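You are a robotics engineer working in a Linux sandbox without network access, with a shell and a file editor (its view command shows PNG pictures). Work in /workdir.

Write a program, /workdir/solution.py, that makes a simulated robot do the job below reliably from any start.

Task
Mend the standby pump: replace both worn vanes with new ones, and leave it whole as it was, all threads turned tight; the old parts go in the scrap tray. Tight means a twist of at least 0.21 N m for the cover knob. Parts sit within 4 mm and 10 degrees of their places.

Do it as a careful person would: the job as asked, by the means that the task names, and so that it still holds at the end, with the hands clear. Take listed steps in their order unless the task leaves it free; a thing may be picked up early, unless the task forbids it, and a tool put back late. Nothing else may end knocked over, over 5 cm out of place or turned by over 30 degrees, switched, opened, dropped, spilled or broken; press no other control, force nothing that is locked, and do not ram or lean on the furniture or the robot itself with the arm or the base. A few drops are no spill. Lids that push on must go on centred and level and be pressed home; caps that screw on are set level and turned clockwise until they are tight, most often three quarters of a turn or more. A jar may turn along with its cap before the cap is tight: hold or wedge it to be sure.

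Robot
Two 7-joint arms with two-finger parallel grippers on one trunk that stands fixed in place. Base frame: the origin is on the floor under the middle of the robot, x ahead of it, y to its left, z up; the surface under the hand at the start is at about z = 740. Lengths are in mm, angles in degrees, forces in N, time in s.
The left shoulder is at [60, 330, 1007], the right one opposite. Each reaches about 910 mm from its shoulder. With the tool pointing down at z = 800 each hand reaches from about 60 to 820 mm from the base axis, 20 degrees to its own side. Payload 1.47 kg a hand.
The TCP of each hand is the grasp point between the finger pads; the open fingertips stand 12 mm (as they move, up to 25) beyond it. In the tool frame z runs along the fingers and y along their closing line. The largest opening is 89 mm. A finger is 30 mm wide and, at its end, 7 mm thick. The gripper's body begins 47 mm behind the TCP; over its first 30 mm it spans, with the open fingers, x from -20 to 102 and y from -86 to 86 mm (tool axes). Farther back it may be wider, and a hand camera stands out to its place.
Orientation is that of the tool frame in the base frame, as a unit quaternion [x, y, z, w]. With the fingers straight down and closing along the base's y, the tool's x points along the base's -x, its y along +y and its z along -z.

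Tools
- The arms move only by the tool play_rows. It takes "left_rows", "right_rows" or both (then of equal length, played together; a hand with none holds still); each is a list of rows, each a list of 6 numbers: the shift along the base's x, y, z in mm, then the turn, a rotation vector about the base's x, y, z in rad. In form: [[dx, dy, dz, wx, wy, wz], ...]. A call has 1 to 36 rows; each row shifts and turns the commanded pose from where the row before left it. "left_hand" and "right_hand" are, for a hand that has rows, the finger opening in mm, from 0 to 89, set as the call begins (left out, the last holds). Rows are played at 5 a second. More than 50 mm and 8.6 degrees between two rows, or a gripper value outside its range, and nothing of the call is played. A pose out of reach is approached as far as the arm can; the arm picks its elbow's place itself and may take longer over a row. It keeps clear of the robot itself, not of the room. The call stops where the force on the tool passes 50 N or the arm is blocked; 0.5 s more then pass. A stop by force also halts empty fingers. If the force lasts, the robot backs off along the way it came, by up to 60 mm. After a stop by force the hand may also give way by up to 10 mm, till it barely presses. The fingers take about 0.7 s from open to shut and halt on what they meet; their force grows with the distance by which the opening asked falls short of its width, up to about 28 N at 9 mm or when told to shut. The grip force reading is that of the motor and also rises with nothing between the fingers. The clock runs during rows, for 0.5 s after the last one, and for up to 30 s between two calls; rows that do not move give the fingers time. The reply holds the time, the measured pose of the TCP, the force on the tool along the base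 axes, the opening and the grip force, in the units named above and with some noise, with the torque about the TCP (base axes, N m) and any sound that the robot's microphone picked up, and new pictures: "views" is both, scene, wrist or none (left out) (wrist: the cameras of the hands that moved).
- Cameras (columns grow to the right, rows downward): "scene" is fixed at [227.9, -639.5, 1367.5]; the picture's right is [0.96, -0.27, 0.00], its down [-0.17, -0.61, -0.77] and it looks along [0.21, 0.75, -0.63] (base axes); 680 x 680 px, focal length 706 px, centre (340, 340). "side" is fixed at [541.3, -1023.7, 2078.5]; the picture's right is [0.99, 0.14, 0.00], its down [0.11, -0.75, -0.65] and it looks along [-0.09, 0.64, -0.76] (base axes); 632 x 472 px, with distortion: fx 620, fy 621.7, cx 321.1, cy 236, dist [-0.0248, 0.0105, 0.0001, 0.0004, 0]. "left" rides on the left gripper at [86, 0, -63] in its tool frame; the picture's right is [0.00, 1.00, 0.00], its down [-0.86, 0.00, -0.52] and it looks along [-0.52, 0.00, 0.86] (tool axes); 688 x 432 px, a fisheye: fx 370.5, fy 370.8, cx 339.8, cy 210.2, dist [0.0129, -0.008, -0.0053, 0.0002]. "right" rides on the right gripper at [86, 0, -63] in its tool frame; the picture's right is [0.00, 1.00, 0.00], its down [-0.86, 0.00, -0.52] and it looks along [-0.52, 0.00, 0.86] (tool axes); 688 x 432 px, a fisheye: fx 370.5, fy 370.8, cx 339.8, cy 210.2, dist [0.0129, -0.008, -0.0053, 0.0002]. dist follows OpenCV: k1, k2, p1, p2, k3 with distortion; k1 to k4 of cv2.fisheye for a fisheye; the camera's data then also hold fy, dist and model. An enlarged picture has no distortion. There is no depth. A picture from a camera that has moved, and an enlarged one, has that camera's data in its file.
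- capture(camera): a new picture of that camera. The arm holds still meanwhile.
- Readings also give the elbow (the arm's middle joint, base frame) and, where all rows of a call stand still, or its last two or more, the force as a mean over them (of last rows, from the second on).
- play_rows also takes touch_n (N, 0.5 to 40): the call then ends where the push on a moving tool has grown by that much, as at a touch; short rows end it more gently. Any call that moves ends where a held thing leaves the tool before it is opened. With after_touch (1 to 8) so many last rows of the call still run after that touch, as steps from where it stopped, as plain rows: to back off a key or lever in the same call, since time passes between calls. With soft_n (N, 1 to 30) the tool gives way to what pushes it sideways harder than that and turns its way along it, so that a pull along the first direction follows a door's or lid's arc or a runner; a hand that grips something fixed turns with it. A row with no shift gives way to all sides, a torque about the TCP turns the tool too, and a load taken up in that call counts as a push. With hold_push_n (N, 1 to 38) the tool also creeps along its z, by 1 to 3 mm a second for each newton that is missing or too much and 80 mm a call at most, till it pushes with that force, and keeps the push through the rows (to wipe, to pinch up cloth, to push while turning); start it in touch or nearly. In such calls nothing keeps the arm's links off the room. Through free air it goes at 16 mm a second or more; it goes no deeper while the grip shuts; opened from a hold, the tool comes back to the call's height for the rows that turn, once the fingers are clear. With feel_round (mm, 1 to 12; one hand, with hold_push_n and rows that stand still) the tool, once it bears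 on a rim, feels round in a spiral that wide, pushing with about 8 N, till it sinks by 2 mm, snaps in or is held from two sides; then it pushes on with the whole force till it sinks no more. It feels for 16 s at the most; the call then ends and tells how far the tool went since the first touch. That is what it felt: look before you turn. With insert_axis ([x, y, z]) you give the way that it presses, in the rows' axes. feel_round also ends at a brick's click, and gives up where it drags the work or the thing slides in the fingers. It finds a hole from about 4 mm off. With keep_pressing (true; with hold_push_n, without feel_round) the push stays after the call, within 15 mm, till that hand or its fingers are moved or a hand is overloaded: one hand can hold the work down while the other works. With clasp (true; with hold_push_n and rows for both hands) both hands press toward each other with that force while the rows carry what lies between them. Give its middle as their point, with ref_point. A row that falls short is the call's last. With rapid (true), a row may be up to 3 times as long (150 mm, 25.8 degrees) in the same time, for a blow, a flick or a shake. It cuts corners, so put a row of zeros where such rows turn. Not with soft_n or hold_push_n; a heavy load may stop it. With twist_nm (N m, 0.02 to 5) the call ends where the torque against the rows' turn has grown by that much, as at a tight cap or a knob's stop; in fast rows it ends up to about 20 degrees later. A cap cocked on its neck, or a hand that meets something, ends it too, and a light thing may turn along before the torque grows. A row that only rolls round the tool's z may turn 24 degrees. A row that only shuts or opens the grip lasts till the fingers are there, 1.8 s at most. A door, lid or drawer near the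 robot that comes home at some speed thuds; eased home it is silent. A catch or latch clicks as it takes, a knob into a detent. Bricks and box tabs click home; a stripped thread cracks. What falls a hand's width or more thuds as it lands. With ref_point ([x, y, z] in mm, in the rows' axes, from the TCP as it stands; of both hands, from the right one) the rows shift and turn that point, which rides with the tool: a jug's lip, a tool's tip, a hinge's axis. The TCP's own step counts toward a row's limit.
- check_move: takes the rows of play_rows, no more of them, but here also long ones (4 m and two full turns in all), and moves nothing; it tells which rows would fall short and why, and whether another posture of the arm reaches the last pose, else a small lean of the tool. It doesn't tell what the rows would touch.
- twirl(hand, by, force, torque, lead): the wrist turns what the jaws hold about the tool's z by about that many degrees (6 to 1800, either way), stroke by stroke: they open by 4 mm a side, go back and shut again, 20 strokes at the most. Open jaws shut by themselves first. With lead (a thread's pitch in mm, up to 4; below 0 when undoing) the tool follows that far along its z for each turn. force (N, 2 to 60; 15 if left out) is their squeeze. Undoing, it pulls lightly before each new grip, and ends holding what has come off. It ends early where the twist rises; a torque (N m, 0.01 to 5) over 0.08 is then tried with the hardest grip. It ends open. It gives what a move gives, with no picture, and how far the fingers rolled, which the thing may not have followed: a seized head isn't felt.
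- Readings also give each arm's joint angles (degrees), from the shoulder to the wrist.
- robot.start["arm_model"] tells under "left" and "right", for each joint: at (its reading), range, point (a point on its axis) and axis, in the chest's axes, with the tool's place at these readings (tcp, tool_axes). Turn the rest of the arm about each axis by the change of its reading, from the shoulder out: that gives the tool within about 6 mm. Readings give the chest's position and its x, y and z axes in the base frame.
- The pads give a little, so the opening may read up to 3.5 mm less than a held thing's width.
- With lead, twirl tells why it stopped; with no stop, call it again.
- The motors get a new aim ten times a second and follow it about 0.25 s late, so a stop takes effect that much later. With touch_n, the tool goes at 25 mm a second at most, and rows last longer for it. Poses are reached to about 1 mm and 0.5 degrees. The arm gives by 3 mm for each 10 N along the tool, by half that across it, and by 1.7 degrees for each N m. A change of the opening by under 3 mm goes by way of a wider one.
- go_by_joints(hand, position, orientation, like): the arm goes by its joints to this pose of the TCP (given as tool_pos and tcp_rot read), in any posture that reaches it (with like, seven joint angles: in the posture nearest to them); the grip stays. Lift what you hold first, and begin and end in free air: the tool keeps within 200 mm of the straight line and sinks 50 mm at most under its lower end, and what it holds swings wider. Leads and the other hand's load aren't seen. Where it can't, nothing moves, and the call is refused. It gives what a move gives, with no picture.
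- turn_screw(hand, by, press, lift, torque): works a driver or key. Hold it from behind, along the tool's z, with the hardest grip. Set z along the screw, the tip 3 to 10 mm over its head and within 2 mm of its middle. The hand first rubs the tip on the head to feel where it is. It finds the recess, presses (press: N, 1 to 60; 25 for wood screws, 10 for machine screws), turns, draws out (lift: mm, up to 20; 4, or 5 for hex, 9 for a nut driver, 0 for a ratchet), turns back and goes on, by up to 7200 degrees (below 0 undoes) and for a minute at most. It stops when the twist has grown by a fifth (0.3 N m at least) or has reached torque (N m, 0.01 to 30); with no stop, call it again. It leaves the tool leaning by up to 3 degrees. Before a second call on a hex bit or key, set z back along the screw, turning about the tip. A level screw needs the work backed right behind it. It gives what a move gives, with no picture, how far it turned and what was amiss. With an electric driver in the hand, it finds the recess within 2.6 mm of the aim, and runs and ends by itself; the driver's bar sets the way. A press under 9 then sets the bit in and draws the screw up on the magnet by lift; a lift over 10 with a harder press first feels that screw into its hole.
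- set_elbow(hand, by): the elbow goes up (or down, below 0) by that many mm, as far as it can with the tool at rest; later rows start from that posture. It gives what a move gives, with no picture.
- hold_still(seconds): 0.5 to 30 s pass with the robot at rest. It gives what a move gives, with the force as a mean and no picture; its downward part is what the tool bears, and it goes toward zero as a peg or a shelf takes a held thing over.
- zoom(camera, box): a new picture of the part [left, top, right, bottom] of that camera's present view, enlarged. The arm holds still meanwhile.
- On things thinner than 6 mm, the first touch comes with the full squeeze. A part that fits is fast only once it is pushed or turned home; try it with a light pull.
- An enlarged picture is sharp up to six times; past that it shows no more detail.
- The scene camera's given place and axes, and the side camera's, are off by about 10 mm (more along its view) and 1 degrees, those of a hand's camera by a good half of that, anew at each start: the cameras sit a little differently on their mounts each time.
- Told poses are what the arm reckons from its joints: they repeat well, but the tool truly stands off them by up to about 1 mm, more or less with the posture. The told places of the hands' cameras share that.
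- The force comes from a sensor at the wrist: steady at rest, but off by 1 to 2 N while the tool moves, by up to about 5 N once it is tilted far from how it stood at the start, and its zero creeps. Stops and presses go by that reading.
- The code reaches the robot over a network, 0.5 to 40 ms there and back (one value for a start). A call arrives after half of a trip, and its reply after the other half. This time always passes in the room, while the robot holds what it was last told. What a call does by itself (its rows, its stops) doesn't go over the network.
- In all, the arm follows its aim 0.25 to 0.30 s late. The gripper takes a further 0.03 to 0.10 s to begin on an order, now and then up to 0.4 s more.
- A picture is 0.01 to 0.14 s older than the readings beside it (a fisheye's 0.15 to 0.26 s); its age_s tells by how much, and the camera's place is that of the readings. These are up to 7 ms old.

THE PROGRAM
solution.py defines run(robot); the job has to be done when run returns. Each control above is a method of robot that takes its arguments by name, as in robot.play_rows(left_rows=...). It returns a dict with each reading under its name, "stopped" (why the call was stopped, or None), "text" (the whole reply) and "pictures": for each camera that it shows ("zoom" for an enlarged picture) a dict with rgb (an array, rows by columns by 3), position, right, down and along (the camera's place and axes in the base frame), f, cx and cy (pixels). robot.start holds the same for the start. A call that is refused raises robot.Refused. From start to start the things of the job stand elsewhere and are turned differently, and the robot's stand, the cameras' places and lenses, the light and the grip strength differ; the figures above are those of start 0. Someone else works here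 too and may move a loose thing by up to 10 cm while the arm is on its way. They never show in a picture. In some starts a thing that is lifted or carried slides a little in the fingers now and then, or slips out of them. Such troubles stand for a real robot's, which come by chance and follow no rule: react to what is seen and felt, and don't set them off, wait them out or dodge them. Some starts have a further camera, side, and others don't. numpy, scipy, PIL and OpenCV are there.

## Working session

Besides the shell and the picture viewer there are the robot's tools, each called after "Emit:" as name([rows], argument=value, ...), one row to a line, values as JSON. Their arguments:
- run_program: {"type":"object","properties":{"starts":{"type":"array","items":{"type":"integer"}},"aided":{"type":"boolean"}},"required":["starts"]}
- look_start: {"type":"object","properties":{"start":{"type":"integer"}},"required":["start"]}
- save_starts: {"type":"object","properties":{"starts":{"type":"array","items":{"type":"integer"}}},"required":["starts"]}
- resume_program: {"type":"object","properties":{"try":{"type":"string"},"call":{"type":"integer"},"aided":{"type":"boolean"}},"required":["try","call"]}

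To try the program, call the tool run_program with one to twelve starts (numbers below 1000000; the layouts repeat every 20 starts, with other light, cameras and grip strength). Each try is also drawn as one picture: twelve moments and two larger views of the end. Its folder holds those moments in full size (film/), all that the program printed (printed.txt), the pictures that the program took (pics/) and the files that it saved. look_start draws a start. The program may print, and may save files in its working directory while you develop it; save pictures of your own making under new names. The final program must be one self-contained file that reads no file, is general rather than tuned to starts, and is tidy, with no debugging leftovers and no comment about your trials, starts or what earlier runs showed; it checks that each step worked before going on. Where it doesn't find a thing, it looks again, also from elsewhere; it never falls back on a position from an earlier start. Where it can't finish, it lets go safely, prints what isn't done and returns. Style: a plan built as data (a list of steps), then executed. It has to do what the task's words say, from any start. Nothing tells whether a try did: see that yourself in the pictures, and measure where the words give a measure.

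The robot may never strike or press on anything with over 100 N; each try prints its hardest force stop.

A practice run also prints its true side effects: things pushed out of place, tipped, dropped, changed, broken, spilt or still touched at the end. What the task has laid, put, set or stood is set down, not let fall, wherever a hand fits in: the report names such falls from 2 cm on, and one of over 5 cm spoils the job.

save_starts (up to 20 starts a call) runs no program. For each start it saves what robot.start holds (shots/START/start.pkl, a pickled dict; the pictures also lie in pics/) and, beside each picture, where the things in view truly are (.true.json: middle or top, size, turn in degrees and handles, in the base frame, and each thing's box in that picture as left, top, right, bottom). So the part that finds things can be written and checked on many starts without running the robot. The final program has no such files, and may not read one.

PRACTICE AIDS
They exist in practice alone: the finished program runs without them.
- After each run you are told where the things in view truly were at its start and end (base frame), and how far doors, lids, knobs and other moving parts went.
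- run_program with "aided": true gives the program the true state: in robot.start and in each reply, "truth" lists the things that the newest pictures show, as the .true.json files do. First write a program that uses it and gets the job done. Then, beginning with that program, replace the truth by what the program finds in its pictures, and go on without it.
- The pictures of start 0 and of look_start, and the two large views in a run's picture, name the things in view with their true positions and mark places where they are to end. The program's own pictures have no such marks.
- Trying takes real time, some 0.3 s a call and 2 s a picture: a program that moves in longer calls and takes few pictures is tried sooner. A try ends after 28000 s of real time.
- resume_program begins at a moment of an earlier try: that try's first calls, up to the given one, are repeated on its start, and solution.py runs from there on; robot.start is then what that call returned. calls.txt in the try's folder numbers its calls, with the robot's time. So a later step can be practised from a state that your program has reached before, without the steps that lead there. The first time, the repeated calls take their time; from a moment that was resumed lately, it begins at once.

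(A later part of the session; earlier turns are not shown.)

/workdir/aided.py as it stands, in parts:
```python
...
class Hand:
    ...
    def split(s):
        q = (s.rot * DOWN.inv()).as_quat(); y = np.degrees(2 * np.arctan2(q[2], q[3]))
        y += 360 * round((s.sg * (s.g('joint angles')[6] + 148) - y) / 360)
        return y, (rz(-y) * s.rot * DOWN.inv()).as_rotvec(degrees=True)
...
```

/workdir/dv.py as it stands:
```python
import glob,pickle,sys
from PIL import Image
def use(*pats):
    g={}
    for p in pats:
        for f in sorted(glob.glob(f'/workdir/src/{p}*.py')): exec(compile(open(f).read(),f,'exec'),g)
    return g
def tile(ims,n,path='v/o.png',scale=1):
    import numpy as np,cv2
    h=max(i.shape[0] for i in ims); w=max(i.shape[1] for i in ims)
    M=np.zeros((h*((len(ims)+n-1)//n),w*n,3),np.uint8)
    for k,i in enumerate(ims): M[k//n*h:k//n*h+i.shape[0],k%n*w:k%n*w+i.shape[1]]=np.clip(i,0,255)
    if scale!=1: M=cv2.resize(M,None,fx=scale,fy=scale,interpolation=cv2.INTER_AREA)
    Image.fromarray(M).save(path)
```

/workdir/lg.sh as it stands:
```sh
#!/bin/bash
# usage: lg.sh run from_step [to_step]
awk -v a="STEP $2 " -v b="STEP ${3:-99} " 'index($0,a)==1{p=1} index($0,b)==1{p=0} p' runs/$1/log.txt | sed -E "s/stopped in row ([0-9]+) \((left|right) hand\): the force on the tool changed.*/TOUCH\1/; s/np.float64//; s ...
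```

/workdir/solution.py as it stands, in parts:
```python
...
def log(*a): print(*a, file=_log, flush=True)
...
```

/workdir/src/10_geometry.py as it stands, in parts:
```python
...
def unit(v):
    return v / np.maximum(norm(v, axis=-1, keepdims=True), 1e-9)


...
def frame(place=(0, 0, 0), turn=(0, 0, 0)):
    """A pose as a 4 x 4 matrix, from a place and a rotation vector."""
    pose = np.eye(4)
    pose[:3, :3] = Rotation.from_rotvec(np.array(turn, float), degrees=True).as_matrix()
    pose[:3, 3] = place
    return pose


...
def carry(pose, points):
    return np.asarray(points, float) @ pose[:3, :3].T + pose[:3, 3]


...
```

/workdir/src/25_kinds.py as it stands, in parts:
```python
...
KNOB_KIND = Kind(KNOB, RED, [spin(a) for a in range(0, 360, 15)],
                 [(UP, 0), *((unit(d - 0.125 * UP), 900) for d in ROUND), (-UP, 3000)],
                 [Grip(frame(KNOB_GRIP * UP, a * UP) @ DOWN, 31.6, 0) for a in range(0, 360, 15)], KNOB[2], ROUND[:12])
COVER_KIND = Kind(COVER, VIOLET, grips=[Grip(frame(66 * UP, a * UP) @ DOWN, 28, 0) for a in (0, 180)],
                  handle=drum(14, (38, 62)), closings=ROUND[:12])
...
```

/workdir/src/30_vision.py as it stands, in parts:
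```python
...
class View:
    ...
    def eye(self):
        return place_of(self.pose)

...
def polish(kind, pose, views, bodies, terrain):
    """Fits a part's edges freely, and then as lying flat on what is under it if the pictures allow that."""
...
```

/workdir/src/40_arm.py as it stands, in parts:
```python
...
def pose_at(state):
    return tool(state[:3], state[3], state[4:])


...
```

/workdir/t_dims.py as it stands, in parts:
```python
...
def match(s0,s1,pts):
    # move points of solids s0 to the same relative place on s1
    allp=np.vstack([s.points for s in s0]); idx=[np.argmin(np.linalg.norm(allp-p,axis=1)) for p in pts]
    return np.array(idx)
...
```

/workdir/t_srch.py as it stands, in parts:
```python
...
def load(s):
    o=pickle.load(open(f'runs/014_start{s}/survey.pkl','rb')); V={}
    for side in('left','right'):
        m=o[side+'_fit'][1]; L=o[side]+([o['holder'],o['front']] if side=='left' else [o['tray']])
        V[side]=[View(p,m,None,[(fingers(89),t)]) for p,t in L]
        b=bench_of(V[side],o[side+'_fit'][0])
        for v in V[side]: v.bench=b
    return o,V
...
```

```bash
cd /workdir; W=190 ./lg.sh 028_start206 5 | grep -v "check_move" | head -70
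```

```text
STEP 5 set the left knob aside call 86 real 561s
 plan_move left knob 24x12 -> left w32 o47 c0 pick [470.5 191.9 892. 309.9 0. -0.1] place [394.5 255.7 792. 300. 0. 0]
 #88 t332.6 7 l [444.5 214. 891.9 306.7 0. -0.3] F[0.3 0.5 0.] op31.7 {'touch_n': 12} 
 DELIBERATE DROP left knob at [444.6 213.9 861.9] tilt 0.3 yaw -83.2 | err [0.6 -0.1 -0.1] true tilt 0 yaw -174.0
 #89 t334.0 4 l [444.6 213.9 882.5 306.6 0. -0.3] F[0.2 0.4 0.3] op44.5 {'left_hand': 44} 
 #90 t335.8 4 l [444.5 214. 882.6 306.6 0. -0.3] F[-0.2 0.3 0.5] op0.0 {'left_hand': 0} 
TROUBLE the left knob slipped out of the left hand (real 571s)
 #92 t338.7 9 l [445.5 235.3 891.4 265.3 -0.1 -8.] F[-0.1 0.1 -0.1] op0.0 J[12 -8 -2 140 10 48 89] 
 #95 t342.8 17 l [464.1 203.8 891.6 150.1 0. -8.1] F[-0.3 0.5 0.5] op0.0 J[17 2 1 126 -2 60 -11] 
 #98 t346.9 17 l [427.2 201. 891.3 34.9 0.1 -8.2] F[-0.2 0.3 0.4] op0.0 J[23 -12 0 144 -10 44 -116] 
 polish [13] KNOB_KIND sup 0.04 at [444.3 214. 852.3] tilt 0.0 yaw -83.3 | err [36.3 -94. 98.3] true tilt 83 yaw 59.0
 polish [14] KNOB_KIND sup 0.04 at [468.5 194.9 824.] tilt 0.0 yaw -0.1 | err [60.5 -113.1 70.] true tilt 83 yaw 59.0
 polish [15] KNOB_KIND sup 0.05 at [467.8 196.2 833.1] tilt 0.0 yaw 0.0 | err [59.8 -111.8 79.1] true tilt 83 yaw 59.0
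 polish [16] KNOB_KIND sup 0.83 at [407.3 308.9 754.5] tilt 84.3 yaw 46.1 | err [-0.7 0.9 0.5] true tilt 83 yaw 59.0
 #101 t353.4 7 l [409.8 310. 844.2 34.9 0.1 -8.2] F[-0.1 0.4 0.4] op0.0 
 #104 t357.5 17 l [405.5 311.5 844.4 150.3 0.2 -7.8] F[-0.4 0.4 0.4] op0.0 J[4 -7 0 146 -4 49 -22] 
 #107 t361.6 17 l [407. 306.7 844.2 265.3 0.2 -7.7] F[-0.1 0.2 0.3] op0.0 J[-3 -11 4 151 13 41 76] 
 polish [17] KNOB_KIND sup 0.80 at [407.6 308.7 755.3] tilt 83.2 yaw 45.8 | err [-0.4 0.7 1.3] true tilt 83 yaw 59.0
 plan_move left knob 24x12 -> NONE
 #109 t368.6 16 l [278.8 470.6 1095.8 265.2 -0.1 0.1] F[-0.2 0.3 0.4] op0.0 J[-16 -43 -10 131 -7 92 62] 
 plan_move left knob 24x12 -> NONE
 plan_move left knob 319x312 -> left w32 o47 c174 pick [393.4 313. 774.3 148.1 -9.6 43.6] place [388.3 304.3 778.7 165.1 0. -39.2]
 #113 t376.9 31 l [345.2 366. 876.3 178.8 -8.3 31.1] F[-0.5 0.7 0.4] op46.7 J[30 -78 -57 181 -84 56 41] {'left_hand': 47} stopped in row 23 (left hand): the arm was blocked (forearm on somet
TROUBLE the left arm was stopped on its way: stopped in row 23 (left hand): the arm was blocked (forearm on something outside); the commanded pose is now the measured one (real 667s)
 #114 t378.2 3 l [345.3 365.9 876.5 178.8 -8.3 31.1] F[-0.4 0.6 0.4] op46.7 hardest press of base, trunk or arm so far: 40 N stops so far: 1
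 #115 t379.0 go_by_joints l [345.2 365.8 876.4 178.8 -8.3 31.1] F[-0.1 0.3 0.4] op46.7 J[30 -77 -56 181 -84 56 41] {'position': [345.3, 365.9, 876.5], 'orientation': [0.961, -0.01, 0.269, -0
 plan_move left knob 24x12 -> NONE
 #116 t382.6 13 l [280.2 469.8 1097.1 178.6 -0.2 0.1] F[0.1 0.3 0.2] op46.7 J[42 -64 -35 128 -33 108 12] hardest press of base, trunk or arm so far: 40 N stops so far: 1
 plan_move left knob 24x12 -> NONE
 plan_move left knob 319x312 -> left w32 o47 c185 pick [382.7 323.2 771.8 155.3 6.6 32.9] place [382.9 302.2 792.5 150.1 0. -50.2]
 #119 t387.1 18 l [334.5 383.2 918.4 163.8 4. 20.1] F[-0.1 -0.4 0.5] op46.7 J[39 -86 -57 165 -56 73 10] {'left_hand': 47} stopped in row 12 (left hand): the arm was blocked (forearm on somet
TROUBLE the left arm was stopped on its way: stopped in row 12 (left hand): the arm was blocked (forearm on something outside); the commanded pose is now the measured one (real 685s)
 #120 t388.4 3 l [334.4 383. 918.3 163.8 3.9 20.1] F[-0.1 -0.1 0.2] op46.7 the left forearm leant on something, up to 11 N hardest press of base, trunk or arm so far: 40 N stops so far: 2
 #121 t389.4 go_by_joints l [333.8 381.5 921.3 163.4 3.7 20.3] F[-0.2 -0.1 0.5] op46.7 J[38 -85 -56 165 -55 73 9] {'position': [334.4, 383.0, 918.3], 'orientation': [0.974, -0.139, 0.168, 0.
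 DRAG left knob at [407.6 308.7 755.3] tilt 83.2 yaw -112.4 | err [-0.4 0.7 1.3] true tilt 83 yaw 59.0
 #122 t392.3 11 l [279.6 470. 1096.7 163.2 0.2 0.3] F[-0.1 0.6 0.9] op46.7 J[45 -66 -36 127 -34 110 -1] the left forearm leant on something, up to 8 N hardest press of base, trunk or arm so 
 #124 t397.5 16 l [406.6 309.5 826.5 150.1 0.2 0.1] F[-0.2 0.3 0.3] op0.0 J[82 -44 -80 148 -55 56 14] {'left_hand': 0} hardest press of base, trunk or arm so far: 40 N stops so far: 3
 #125 t400.5 14 l [407.5 309.8 796.6 150.1 0.2 0.1] F[0.1 0.4 1.5] op0.0 J[87 -42 -88 149 -58 51 15] {'touch_n': 3} TOUCH12
 #126 t403.3 11 l [375.7 318.2 795.6 150.1 0.1 0.4] F[2.2 -0.1 6.9] op0.0 J[77 -43 -82 155 -60 50 15] {'hold_push_n': 6, 'soft_n': 12} hardest press of base, trunk or arm so far: 40 N stops 
 #127 t404.9 5 l [373.9 319. 822.9 150.1 0.1 0.4] F[0. 0.2 0.1] op0.0 hardest press of base, trunk or arm so far: 40 N stops so far: 3
 DRAG -> True at [373.8 317.8 755.3] tilt 83.2 yaw -112.4 | err [-6.2 3.8 1.3] true tilt 83 yaw 59.0
 #128 t406.7 4 l [373.5 318.7 848.3 150.1 0.2 0.3] F[-0.1 0.7 0.5] op0.0 hardest press of base, trunk or arm so far: 40 N stops so far: 3
 #129 t408.3 go_by_joints l [373.1 318.5 847.9 150.1 -0.1 0.2] F[-0.7 0.2 0.5] op0.0 J[26 -21 -25 158 -13 42 -18] {'position': [373.5, 318.7, 848.3], 'orientation': [0.966, -0.258, 0.002, 0.
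 #131 t412.8 19 l [375. 339. 882. 265. 0.2 -7.9] F[-0.2 -0.1 0.3] op0.0 J[5 -23 -12 154 4 50 77] hardest press of base, trunk or arm so far: 40 N stops so far: 3
 #134 t416.9 17 l [393.5 307.5 881. 150.3 0.3 -8.1] F[-0.1 0.5 0.2] op0.0 J[25 -14 -19 145 -9 56 -18] hardest press of base, trunk or arm so far: 40 N stops so far: 3
 #137 t421.0 17 l [355.8 304.9 880.8 35.2 0.1 -8.1] F[-0.4 0.3 0.6] op0.0 J[38 -37 -31 162 -32 50 -113] hardest press of base, trunk or arm so far: 40 N stops so far: 3
 polish [18] KNOB_KIND sup 0.83 at [380.1 314.2 754.6] tilt 83.0 yaw -112.4 | err [0.1 0.2 0.6] true tilt 83 yaw 59.0
 #140 t424.2 4 l [382.2 314.4 844.6 35.2 0.2 -8.1] F[0. 0.3 0.3] op0.0 hardest press of base, trunk or arm so far: 40 N stops so far: 3
 #143 t428.3 17 l [377.7 316.2 843.8 149.8 -0.1 -8.1] F[-0.3 0.5 0.3] op0.0 J[26 -13 -22 151 -11 49 -17] hardest press of base, trunk or arm so far: 40 N stops so far: 3
 #146 t432.4 17 l [378.6 312.1 844.2 265. 0. -7.8] F[0.1 0. 0.6] op0.0 J[13 -17 -15 157 5 41 80] hardest press of base, trunk or arm so far: 40 N stops so far: 3
 polish [19] KNOB_KIND sup 0.83 at [379.9 314.2 755.2] tilt 83.3 yaw -112.3 | err [-0.1 0.2 1.2] true tilt 83 yaw 59.0
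 plan_move left knob 24x12 -> NONE
 #148 t438.6 15 l [280.5 469.8 1097.2 264.9 -0.2 0.1] F[-0.1 -0.1 0.3] op0.0 J[-1 -45 -19 130 -14 94 70] hardest press of base, trunk or arm so far: 40 N stops so far: 3
 plan_move left knob 24x12 -> NONE
 plan_move left knob 325x312 -> left w32 o47 c191 pick [354.9 329. 772.1 155.6 7.4 32.8] place [368. 300.7 792.8 90.1 0. -50.3]
 #161 t445.9 29 l [323.3 372.5 880. 182.7 5.2 24.] F[-0.1 0. 0.3] op47.7 J[22 -81 -57 178 -63 57 25] {'left_hand': 47} stopped in row 22 (left hand): the arm was blocked (forearm on somethin
TROUBLE the left arm was stopped on its way: stopped in row 22 (left hand): the arm was blocked (forearm on something outside); the commanded pose is now the measured one (real 804s)
 #162 t447.2 3 l [323.2 372.6 880. 182.8 5.2 24.] F[-0.2 0.2 0.6] op47.7 hardest press of base, trunk or arm so far: 40 N stops so far: 4
 REFUSED go_by_joints it found no way there; nothing moved
 plan_move left knob 24x12 -> NONE
 #163 t448.7 12 l [318.2 384.3 899.9 183.3 4.2 21.9] F[-0.4 0.2 -0.1] op47.7 J[23 -82 -52 175 -56 63 24] stopped in row 3 (left hand): the arm was blocked (forearm on something outside); the
TROUBLE the left arm was stopped on its way: stopped in row 3 (left hand): the arm was blocked (forearm on something outside); the commanded pose is now the measured one (real 808s)
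 #164 t450.0 3 l [318.4 384.2 900. 183.3 4.2 21.9] F[0.4 -0.2 0.3] op47.7 the left forearm leant on something, up to 9 N hardest press of base, trunk or arm so far: 40 N stops so far: 5
 #165 t452.5 go_by_joints l [318.5 384.3 899.7 183.2 4.1 21.9] F[-0.2 0. 0.3] op47.7 J[-29 -62 15 178 32 47 -35] {'position': [318.4, 384.2, 900.0], 'orientation': [0.981, 0.028, 0.191, 0.03
 plan_move left knob 24x12 -> NONE
 #166 t455.7 11 l [280.2 470. 1096.4 183.3 0.1 0] F[0. -0.1 0.3] op47.7 J[-45 -42 8 131 6 91 -36] hardest press of base, trunk or arm so far: 40 N stops so far: 5
 plan_move left knob 24x12 -> NONE
 plan_move left knob 325x312 -> left w32 o47 c195 pick [368. 322.8 774.2 156.4 7.7 43.8] place [383. 305.6 778.6 150.1 0 -39.3]
 #170 t461.4 20 l [315.2 400. 943.7 169.1 4.1 22.3] F[0.2 -0.2 0.5] op47.7 J[24 -83 -47 167 -44 69 3] {'left_hand': 47} stopped in row 11 (left hand): the arm was blocked (forearm on somethi
TROUBLE the left arm was stopped on its way: stopped in row 11 (left hand): the arm was blocked (forearm on something outside); the commanded pose is now the measured one (real 830s)
```

```bash
cd /workdir; grep -h "blocked\|leant" runs/02*/log.txt | grep " J\[" | sed -E 's/ +/ /g; s/\[ /[/g; s/F\[[^]]*\]//; s/\{[^}]*\}//; s/stopped in row [0-9]+ \(left hand\): the arm was//; s/hardest.*//; s/; the commanded.*//' | cut -c1-170 | head -40; python3 - <<'E'
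import pickle,numpy as np
s=pickle.load(open('shots/6/start.pkl','rb'))
print(s['arm_model']['left']); print([k for k in s]); 
E
```

```text
 #113 t376.9 31 l [345.2 366. 876.3 178.8 -8.3 31.1]  op46.7 J[30 -78 -57 181 -84 56 41]   blocked (forearm on something outside)
 #119 t387.1 18 l [334.5 383.2 918.4 163.8 4. 20.1]  op46.7 J[39 -86 -57 165 -56 73 10]   blocked (forearm on something outside)
 #121 t389.4 go_by_joints l [333.8 381.5 921.3 163.4 3.7 20.3]  op46.7 J[38 -85 -56 165 -55 73 9]  stopped (left hand): the arm was blocked (forearm on something outside)
 #122 t392.3 11 l [279.6 470. 1096.7 163.2 0.2 0.3]  op46.7 J[45 -66 -36 127 -34 110 -1] the left forearm leant on something, up to 8 N 
 #161 t445.9 29 l [323.3 372.5 880. 182.7 5.2 24. ]  op47.7 J[22 -81 -57 178 -63 57 25]   blocked (forearm on something outside)
 #163 t448.7 12 l [318.2 384.3 899.9 183.3 4.2 21.9]  op47.7 J[23 -82 -52 175 -56 63 24]  blocked (forearm on something outside)
 #165 t452.5 go_by_joints l [318.5 384.3 899.7 183.2 4.1 21.9]  op47.7 J[-29 -62 15 178 32 47 -35]  the left forearm leant on something, up to 13 N 
 #170 t461.4 20 l [315.2 400. 943.7 169.1 4.1 22.3]  op47.7 J[24 -83 -47 167 -44 69 3]   blocked (forearm on something outside)
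 #213 t519.9 29 l [312.8 373.4 876.2 183.3 6.4 24.3]  op46.7 J[14 -81 -55 181 -57 55 19]   blocked (forearm on something outside)
 #221 t529.0 20 l [304. 411.9 974.4 172.2 3.5 18.1]  op46.7 J[41 -93 -44 159 -49 90 17]   blocked (upper arm on something outside)
 #223 t532.1 go_by_joints l [310.2 410.9 985.9 172. 3.2 18.1]  op46.7 J[42 -90 -43 157 -47 88 17]  stopped (left hand): the arm was blocked
 #255 t586.5 32 l [305.4 384.7 915.1 111.1 5.3 27.1]  op47.4 J[40 -85 -66 156 -41 82 -51]   blocked (forearm on something outside)
 #257 t588.8 go_by_joints l [305.4 384.1 918.3 110.6 4.9 27.1]  op47.4 J[40 -84 -65 156 -40 82 -52]  stopped (left hand): the arm was blocked
 #258 t592.0 11 l [280.5 470.1 1097.1 110.5 0.1 0.3]  op47.4 J[44 -65 -36 127 -34 109 -55] the left forearm leant on something, up to 14 N 
 #264 t596.5 23 l [294.8 405.4 957.5 133.1 3.6 20.7]  op47.4 J[30 -82 -51 157 -36 81 -34]   blocked (forearm on something outside)
 #266 t599.7 go_by_joints l [294.9 405.4 957.3 133. 3.5 20.5]  op47.4 J[-25 -49 -10 160 14 69 -84]  the left forearm leant on something, up to 10 N 
 #294 t653.3 32 l [316.2 379.3 929.3 103.2 -2. 25.1]  op47.4 J[44 -88 -62 156 -44 83 -54]   blocked (upper arm on something outside)
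 #302 t665.1 23 l [303.9 398.1 961.2 126.1 -1.5 20.3]  op47.4 J[40 -91 -51 157 -44 87 -31]   blocked (upper arm on something outside)
 #304 t667.4 go_by_joints l [302.2 398.6 963. 126.1 -1.7 20.2]  op47.4 J[39 -90 -50 157 -43 87 -32]  stopped (left hand): the arm was blocked
 #339 t721.6 33 l [300. 380.8 910.3 113.5 8.1 27.4]  op47.4 J[42 -90 -67 155 -44 86 -46]   blocked (upper arm on something outside)
 #341 t724.5 go_by_joints l [296.3 382. 918.7 112.5 6.9 27.2]  op47.4 J[40 -88 -65 156 -41 85 -49]  stopped (left hand): the arm was blocked (forearm on something outside
 #342 t729.0 11 l [290.9 469.6 1103.2 112.2 -0.1 -0.6]  op47.4 J[50 -66 -37 125 -36 112 -50] the left upper arm leant on something, up to 38 N 
 #352 t733.8 23 l [301.3 400.7 956.2 135.7 6.3 20.6]  op47.4 J[35 -83 -53 156 -38 83 -28]   blocked (forearm on something outside)
 #137 t594.1 20 l [636.9 -89.1 779.4 109. -14.9 43.6]  op47.3 J[9 53 33 102 16 -13 -68]   blocked (forearm on something outside)
 #373 t1050.4 10 l [181.9 199.3 830.6 133.3 0.8 -8.5]  op28.7 J[171 78 -117 170 56 89 -46]  blocked (upper arm on something outside)
{'at': [-76.89, -29.14, 53.63, 104.27, 23.12, 93.66, 154.56], 'range': [[-175.0, 175.0], [-116.0, 118.0], [-175.0, 175.0], [-3.0, 181.0], [-175.0, 175.0], [-95.0, 178.0], [-175.0, 175.0]], 'point': [[60.0, 330.0, 0.0], [60.0, 330.0, 0.0], [27.6, 191.0, 255.9], [75.0, 207.9, 271.1], [392.5, 325.3, 364.3], [392.5, 325.3, 364.3], [461.2, 358.0, 267.4]], 'axis': [[0.0, 0.0, -1.0], [-0.9739, 0.2269, 0.0], [0.1105, 0.4743, -0.8734], [-0.4179, 0.8195, 0.3921], [-0.9012, -0.4287, -0.0646], [-0.4296, 0.903, 0.0004], [-0.0006, -0.0007, 1.0]], 'slides': [False, False, False, False, False, False, False], 'tcp': [461.3, 358.1, 117.6], 'tool_axes': [[-1.0, -0.0001, -0.0006], [-0.0001, 1.0,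 0.0007], [0.0006, 0.0007, -1.0]]}
['stopped', 'text', 'time', 'left_tool_pos', 'left_tcp_rot', 'left_ft_force', 'left_torque', 'left_opening', 'left_grip_force', 'left_joint angles', 'left_elbow', 'right_tool_pos', 'right_tcp_rot', 'right_ft_force', 'right_torque', 'right_opening', 'right_grip_force', 'right_joint angles', 'right_elbow', 'chest position', 'chest axes', 'pictures', 'arm_model']
```

View /workdir/runs/028_start206/film.png

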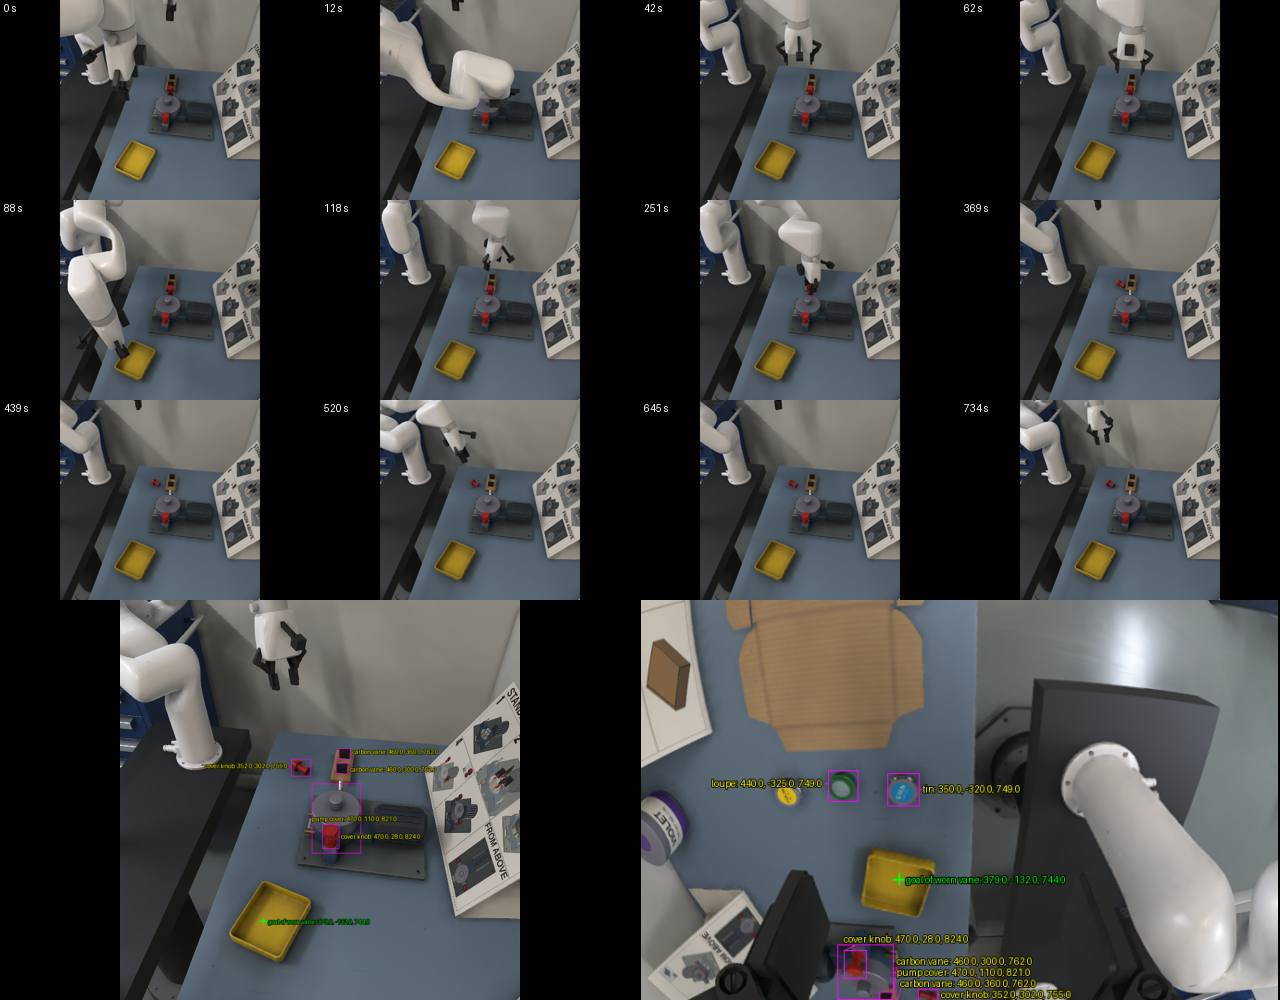

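View /workdir/start0/pics/000_side.png

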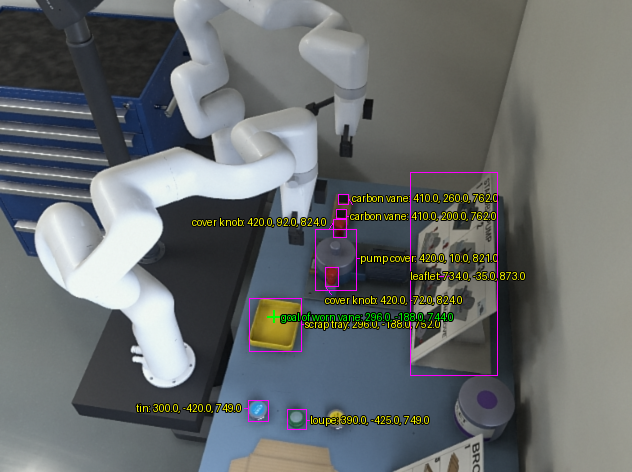

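```bash
cd /workdir; cat > sh.sh <<'E'
#!/bin/bash
# compact log: sh.sh run from_call to_call
awk -v a=$2 -v b=$3 '/^  #/{n=substr($1,2)+0} n>=a && n<=b' runs/$1/log.txt | grep -v "check_move\|^ *polish.*sup 0.[012]" | sed -E "s/stopped in row ([0-9]+) \((left|right) hand\): the force on the tool changed.*/TOUCH\1/; s/np.float64//; s/ +/ /g; s/\[ /[/g; s/ \]/]/g; s/ \([0-9.]+s\)//; s/hardest press.*//; s/stops so far.*//; s/\{'position[^}]*\}//; s/ t[0-9.]+ / /; s/([0-9])\.[0-9]*( |\])/\1\2/g; s/'(left|right)_hand'/op/; s/; the commanded.*//; s/KNOB_KIND|COVER_KIND//" | ( [ -n "$F" ] && cat || sed -E 's/ F\[[^]]*\]//' ) | cut -c1-${W:-150}
E
chmod +x sh.sh; sed -i 's/s\/(\[0-9\])\\.\[0-9\]\*( |\\\])\/\\1\\2\/g;/\/sup\/!s\/([0-9])\\.[0-9]*( |\\])\/\\1\\2\/g;/' sh.sh; ./sh.sh 028_start214 300 400 | grep -v "^ #[0-9]* [0-9] " | head -75
```

```text
 #300 23 l [421 100 824 0 -0 0] op20 J[62 6 -30 137 6 38 -152] {op: 20} 
 refit [50] NEW_VANE sup 0.90 at [410.2 100.4 761.9] tilt 0.1 yaw -0.1 | err [0.2 0.4 -0.1] true tilt 0 yaw 0.0
 #303 11 l [422 99 788 -0 0 0] op20 J[61 12 -28 137 11 33 -156] {'touch_n': 3} 
 #306 31 l [436 21 889 21 0 -0] op4 J[69 10 -30 120 6 52 -124] {'touch_n': 12} 
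 DELIBERATE DROP first new vane at [424 18 862] tilt 0 yaw 21 | err [-0 1 -0] true tilt 0 yaw 21.0
TROUBLE the first new vane slipped out of the left hand (real 1603s)
 #313 17 l [444 -4 930 150 -0 -8] op0 J[78 20 -43 102 15 72 0] 
 #316 17 l [427 28 930 264 -0 -8] op0 J[98 1 -61 124 10 52 115] 
 polish [52] NEW_VANE sup 0.33 at [442.1 -72.9 796.5] tilt 4.0 yaw 34.3 | err [40.1 -188.9 40.5] true tilt 90 yaw 55.0
 polish [53] NEW_VANE sup 0.33 at [397.1 -70.8 799.2] tilt 7.4 yaw 140.0 | err [-4.9 -186.8 43.2] true tilt 90 yaw 55.0
 polish [54] NEW_VANE sup 0.33 at [408.3 103.8 758.6] tilt 12.6 yaw -11.0 | err [6.3 -12.2 2.6] true tilt 90 yaw 55.0
 polish [55] NEW_VANE sup 0.88 at [402.4 116.5 756.6] tilt 90.7 yaw 54.6 | err [0.4 0.5 0.6] true tilt 90 yaw 55.0
 #319 go_by_joints l [428 28 930 264 -0 -8] op0 J[76 1 -40 124 10 52 115]  
 #324 17 l [400 117 846 150 0 -8] op0 J[68 4 -36 133 3 52 -1] 
 #327 17 l [402 119 846 35 -0 -8] op0 J[74 -4 -40 143 -16 38 -98] 
 polish [56] NEW_VANE sup 0.81 at [401.8 115.5 756.8] tilt 90.0 yaw 55.3 | err [-0.2 -0.5 0.8] true tilt 90 yaw 55.0
 plan_move first new vane 16x4 -> NONE
 #329 21 l [280 470 1109 35 -0 -0] op0 J[45 -64 -35 125 -33 111 -130] 
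 plan_move first new vane 16x4 -> NONE
 plan_move first new vane 180x72 -> left w29 o44 c167 pick [412 108 783 145 -0 -33] place [298 133 774 137 -0 57]
 #332 29 l [429 97 812 145 -0 -32] op43 J[42 32 -11 100 4 82 -5] {op: 44} 
 refit [57] NEW_VANE sup 0.95 at [400.9 116.1 756.7] tilt 90.3 yaw 55.4 | err [-1.1 0.1 0.7] true tilt 90 yaw 55.0
 #335 20 l [411 109 781 145 -0 -32] op43 J[42 32 -10 106 4 76 -5] {'touch_n': 3} TOUCH19
 #338 29 l [300 132 803 137 -0 55] op28 J[169 47 -90 179 173 41 -119] {'touch_n': 12} 
 refit [58] NEW_VANE sup 0.71 at [318.3 115.4 788.8] tilt 179.2 yaw 47.5 | err [-1.7 1.4 -0.2] true tilt 2 yaw 47.0
 refit [59] NEW_VANE sup 0.70 at [318.8 114.9 786.6] tilt 178.6 yaw 47.4 | err [-1.2 0.9 -2.4] true tilt 2 yaw 47.0
 refit [60] NEW_VANE sup 0.15 at [324.9 109.6 784.9] tilt 179.3 yaw 47.5 | err [4.9 -4.4 -4.1] true tilt 2 yaw 47.0
 #341 16 l [300 132 775 137 -0 55] op28 J[160 13 -113 178 175 48 -165] {'touch_n': 3} TOUCH12
 refit [61] NEW_VANE sup 0.75 at [317. 115.9 761.2] tilt 179.4 yaw 47.4 | err [-2. 0.9 -0.8] true tilt 0 yaw 47.0
 REFUSED go_by_joints it found no way there; nothing moved
 plan_move first new vane 16x4 -> left w5 o20 c0 pick [325 124 788 47 -0 0] place [450 -64 822 44 0 -0]
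 REFUSED go_by_joints it found no way there; nothing moved
 #349 23 l [298 133 779 137 0 56] op28 J[165 15 -117 179 176 48 -163] {op: 20} 
 refit [62] NEW_VANE sup 0.64 at [317. 115.7 761.2] tilt 179.2 yaw 47.2 | err [-2. 0.7 -0.8] true tilt 0 yaw 47.0
 #351 21 l [324 126 823 46 -0 -0] op28 J[149 32 -107 153 44 46 -128] 
 #352 11 l [324 124 787 46 -0 -0] op28 J[139 25 -95 154 45 37 -128] {'touch_n': 3} 
TROUBLE the fingers missed the first new vane (real 1743s)
 REFUSED go_by_joints it found no way there; nothing moved
 #361 17 l [335 103 880 150 -0 -8] op28 J[131 56 -104 136 52 82 -34] 
 #364 17 l [318 136 880 264 0 -7] op28 J[133 77 -114 150 70 94 65] 
 polish [65] NEW_VANE sup 0.39 at [185.4 199.5 742.4] tilt 90.0 yaw 179.9 | err [-132.6 66.5 -104.6] true tilt 61 yaw 175.0
 polish [66] NEW_VANE sup 0.39 at [185.4 199.4 742.4] tilt 90.0 yaw 179.9 | err [-132.6 66.4 -104.6] true tilt 61 yaw 175.0
 polish [67] NEW_VANE sup 0.38 at [196.9 33. 758.] tilt 121.5 yaw 49.9 | err [-121.1 -100. -89.] true tilt 61 yaw 175.0
 polish [69] NEW_VANE sup 0.40 at [191.6 147.4 762.6] tilt 121.7 yaw -31.9 | err [-126.4 14.4 -84.4] true tilt 61 yaw 175.0
 polish [70] NEW_VANE sup 0.39 at [191.6 147.4 762.8] tilt 122.3 yaw -32.6 | err [-126.4 14.4 -84.2] true tilt 61 yaw 175.0
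 REFUSED go_by_joints it found no way there; nothing moved
 #369 18 l [183 200 831 150 -0 -8] op28 J[168 81 -117 171 58 92 -33] 
 #373 10 l [181 199 830 133 0 -8] op28 J[171 78 -117 170 56 89 -46] stopped in row 4 (left hand): the arm was blocked (upper arm on something outside)
TROUBLE the left arm was stopped on its way: stopped in row 4 (left hand): the arm was blocked (upper arm on something outside)
 REFUSED go_by_joints it found no way there; nothing moved
 #376 16 l [298 102 880 34 0 -8] op28 J[157 55 -112 150 48 64 -136] 
 #379 17 l [336 104 880 150 -0 -8] op28 J[127 66 -105 135 58 90 -39] 
 #382 17 l [319 137 881 264 0 -8] op28 J[129 84 -114 150 73 101 62] 
 polish [77] NEW_VANE sup 0.35 at [194.8 28. 754.] tilt 112.2 yaw 24.8 | err [-124.2 -106. -93.] true tilt 61 yaw 175.0
 polish [78] NEW_VANE sup 0.34 at [196.1 28. 756.3] tilt 114.2 yaw -159.9 | err [-122.9 -106. -90.7] true tilt 61 yaw 175.0
 polish [79] NEW_VANE sup 0.40 at [185.5 193. 742.4] tilt 90.0 yaw 0.1 | err [-133.5 59. -104.6] true tilt 61 yaw 175.0
 polish [80] NEW_VANE sup 0.39 at [185.5 196. 742.4] tilt 90.0 yaw -179.8 | err [-133.5 62. -104.6] true tilt 61 yaw 175.0
 polish [81] NEW_VANE sup 0.46 at [185.6 161.2 746.2] tilt 88.4 yaw 179.6 | err [-133.4 27.2 -100.8] true tilt 61 yaw 175.0
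 polish [82] NEW_VANE sup 0.47 at [185.6 161.3 746.2] tilt 88.4 yaw -0.4 | err [-133.4 27.3 -100.8] true tilt 61 yaw 175.0
 polish [86] NEW_VANE sup 0.37 at [195. 9.2 757.1] tilt 67.1 yaw -144.4 | err [-124. -124.8 -89.9] true tilt 61 yaw 175.0
 REFUSED go_by_joints it found no way there; nothing moved
TROUBLE the left arm was stopped on its way: stopped in row 8 (left hand): the arm was blocked (upper arm on something outside)
 REFUSED go_by_joints it found no way there; nothing moved
 #392 17 l [335 104 881 149 -0 -8] op28 J[128 66 -105 135 57 89 -38] 
 #395 17 l [298 104 880 35 0 -8] op28 J[158 55 -112 150 47 64 -136] 
 polish [89] NEW_VANE sup 0.32 at [190.9 147.8 760.9] tilt 54.5 yaw -33.5 | err [-109.1 41.8 -86.1] true tilt 61 yaw -55.0
 polish [90] NEW_VANE sup 0.34 at [190.9 150.1 762.] tilt 130.7 yaw 143.6 | err [-109.1 44.1 -85.] true tilt 61 yaw -55.0
 polish [93] NEW_VANE sup 0.55 at [399.4 -9.1 844.5] tilt 18.7 yaw 3.5 | err [-3.6 102.9 49.5] true tilt 0 yaw -135.0
 polish [94] NEW_VANE sup 0.61 at [400.7 -8.9 844.4] tilt 164.6 yaw 0.4 | err [-2.3 103.1 49.4] true tilt 0 yaw -135.0
 polish [97] NEW_VANE sup 0.42 at [185.4 194. 742.4] tilt 90.0 yaw -179.7 | err [-114.6 88. -104.6] true tilt 61 yaw -55.0
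 polish [98] NEW_VANE sup 0.42 at [185.4 194.1 742.4] tilt 90.0 yaw 0.3 | err [-114.6 88.1 -104.6] true tilt 61 yaw -55.0
 REFUSED go_by_joints it found no way there; nothing moved
```

```bash
cd /workdir; cat > t_post.py <<'E'
from dv import *
import re
globals().update(use('00','10','2','30','40'))
np.set_printoptions(precision=0,suppress=True,linewidth=200)
AM=pickle.load(open('shots/6/start.pkl','rb'))['arm_model']
def fk(side,J):
    m=AM[side]; T=np.eye(4); pts=[]
    for q,a,p,ax in zip(J,m['at'],m['point'],m['axis']):
        pts.append(carry(T,p)); T=T@frame(p)@frame(turn=unit(np.array(ax))*(q-a))@frame(-np.array(p))
    return np.array(pts+[carry(T,m['tcp'])])+(0,0,1007)
R=[]
for f in glob.glob('runs/02[2-9]*/log.txt'):
    for l in open(f):
        m=re.match(r'  #(\d+) t\S+ \S+ ([lr]) \[([^]]*)\].* J\[([^]]*)\]',l)
        if m:
            side='left' if m.group(2)=='l' else 'right'; st=np.array(m.group(3).split(),float); J=np.array(m.group(4).split(),float)
            P=pose_at(st); S=np.array([60,330 if side=='left' else -330,1007]); W=carry(P,(0,0,-247)); pts=fk(side,J)
            R.append((norm(W-S),norm((W-S)[:2]),J[3],pts[3][2],pts[3][0],J[5],norm(st[4:]),'blocked' in l,pts[4][2],abs(J[0]),f[5:-8],m.group(1),J,st,pts))
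A=np.array([r[:10] for r in R],float)
if __name__=='__main__':
  print(len(R),np.abs(np.array([r[-1][-1]-r[-2][:3] for r in R])).mean(0))
  print('dist  n  j4(min med max)  elbow z(min,5%,med) elbow x(min,5%) blocked')
  for lo in range(100,760,30):
    a=A[(A[:,0]>=lo)&(A[:,0]<lo+30)]
    if len(a): print(lo,len(a),np.percentile(a[:,2],[0,50,100]),np.percentile(a[:,3],[0,5,50]),np.percentile(a[:,4],[0,5]),int(a[:,7].sum()),'j6',np.percentile(a[:,5],[0,5]),'j1',np.percentile(a[:,9],[95,100]))
  for r in R:
    if r[7] and r[10]!='028_start206' or r[7] and int(r[11])<200: print(r[10],r[11],round(r[0]),r[12],r[-1][3],r[-1][4])
E
python3 t_post.py
```

```text
6435 [2. 2. 2.]
dist  n  j4(min med max)  elbow z(min,5%,med) elbow x(min,5%) blocked
100 6 [175. 179. 181.] [1083. 1095. 1244.] [-140. -113.] 0 j6 [4. 7.] j1 [144. 169.]
130 17 [165. 179. 181.] [1052. 1057. 1291.] [-140.  -88.] 0 j6 [11. 11.] j1 [161. 165.]
160 58 [163. 181. 181.] [ 901.  958. 1106.] [-235. -231.] 2 j6 [-40.  12.] j1 [ 97. 159.]
190 69 [159. 178. 181.] [ 965. 1052. 1208.] [-209. -184.] 2 j6 [-1. 17.] j1 [ 76. 118.]
220 47 [151. 171. 179.] [1029. 1092. 1230.] [-211. -157.] 1 j6 [-68. -28.] j1 [148. 171.]
250 53 [139. 166. 171.] [1040. 1071. 1254.] [-186. -141.] 3 j6 [-63. -12.] j1 [101. 109.]
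280 131 [132. 161. 166.] [1027. 1050. 1281.] [-170. -133.] 11 j6 [-47.  27.] j1 [75. 97.]
310 189 [127. 156. 161.] [1059. 1194. 1299.] [-101.  -76.] 0 j6 [-82.  23.] j1 [ 94. 170.]
340 296 [123. 151. 155.] [1009. 1174. 1299.] [-163.  -87.] 0 j6 [-76.  -0.] j1 [119. 158.]
370 508 [110. 144. 150.] [1021. 1164. 1298.] [-170. -135.] 0 j6 [-95.  29.] j1 [104. 168.]
400 717 [108. 138. 144.] [ 986. 1174. 1296.] [-132. -125.] 0 j6 [-95.  32.] j1 [ 77. 163.]
430 1260 [100. 132. 137.] [ 979. 1220. 1298.] [-123. -111.] 0 j6 [-70.  38.] j1 [ 68. 175.]
460 727 [ 88. 126. 131.] [ 997. 1259. 1293.] [-2. 75.] 0 j6 [-87.  38.] j1 [ 84. 153.]
490 778 [ 79. 120. 124.] [1065. 1191. 1286.] [-15.  95.] 0 j6 [-94.  41.] j1 [153. 175.]
520 439 [ 69. 112. 116.] [1117. 1242. 1277.] [-12.  98.] 1 j6 [-87.  44.] j1 [ 81. 175.]
550 315 [ 92. 104. 109.] [1087. 1233. 1265.] [ 31. 116.] 0 j6 [39. 50.] j1 [ 76. 157.]
580 219 [ 88.  94. 101.] [1134. 1206. 1262.] [ 77. 116.] 0 j6 [24. 48.] j1 [ 82. 137.]
610 143 [77. 84. 92.] [1068. 1160. 1236.] [ 56. 132.] 0 j6 [28. 44.] j1 [ 75. 154.]
640 186 [66. 76. 82.] [1112. 1131. 1161.] [ 61. 156.] 0 j6 [32. 53.] j1 [70. 99.]
670 193 [46. 63. 70.] [1060. 1100. 1126.] [106. 184.] 0 j6 [47. 59.] j1 [ 63. 162.]
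700 84 [19. 32. 48.] [1017. 1040. 1164.] [147. 166.] 0 j6 [47. 69.] j1 [72. 76.]
028_start212 137 547 [  9.  53.  33. 102.  16. -13. -68.] [ 313.  261. 1148.] [462.  44. 916.]
028_start206 113 176 [ 30. -78. -57. 181. -84.  56.  41.] [-161.  509. 1096.] [ 167.  388. 1062.]
028_start206 119 261 [ 39. -86. -57. 165. -56.  73.  10.] [-138.  547. 1056.] [ 194.  455. 1123.]
028_start206 121 261 [ 38. -85. -56. 165. -55.  73.   9.] [-141.  543. 1062.] [ 192.  454. 1126.]
028_start206 161 198 [ 22. -81. -57. 178. -63.  57.  25.] [-188.  478. 1081.] [ 158.  419. 1076.]
028_start206 163 216 [ 23. -82. -52. 175. -56.  63.  24.] [-187.  480. 1080.] [ 159.  424. 1098.]
028_start206 170 256 [ 24. -83. -47. 167. -44.  69.   3.] [-186.  482. 1078.] [ 158.  451. 1143.]
028_start214 373 226 [ 171.   78. -117.  170.   56.   89.  -46.] [-211.  240. 1091.] [ 134.  172. 1084.]
```

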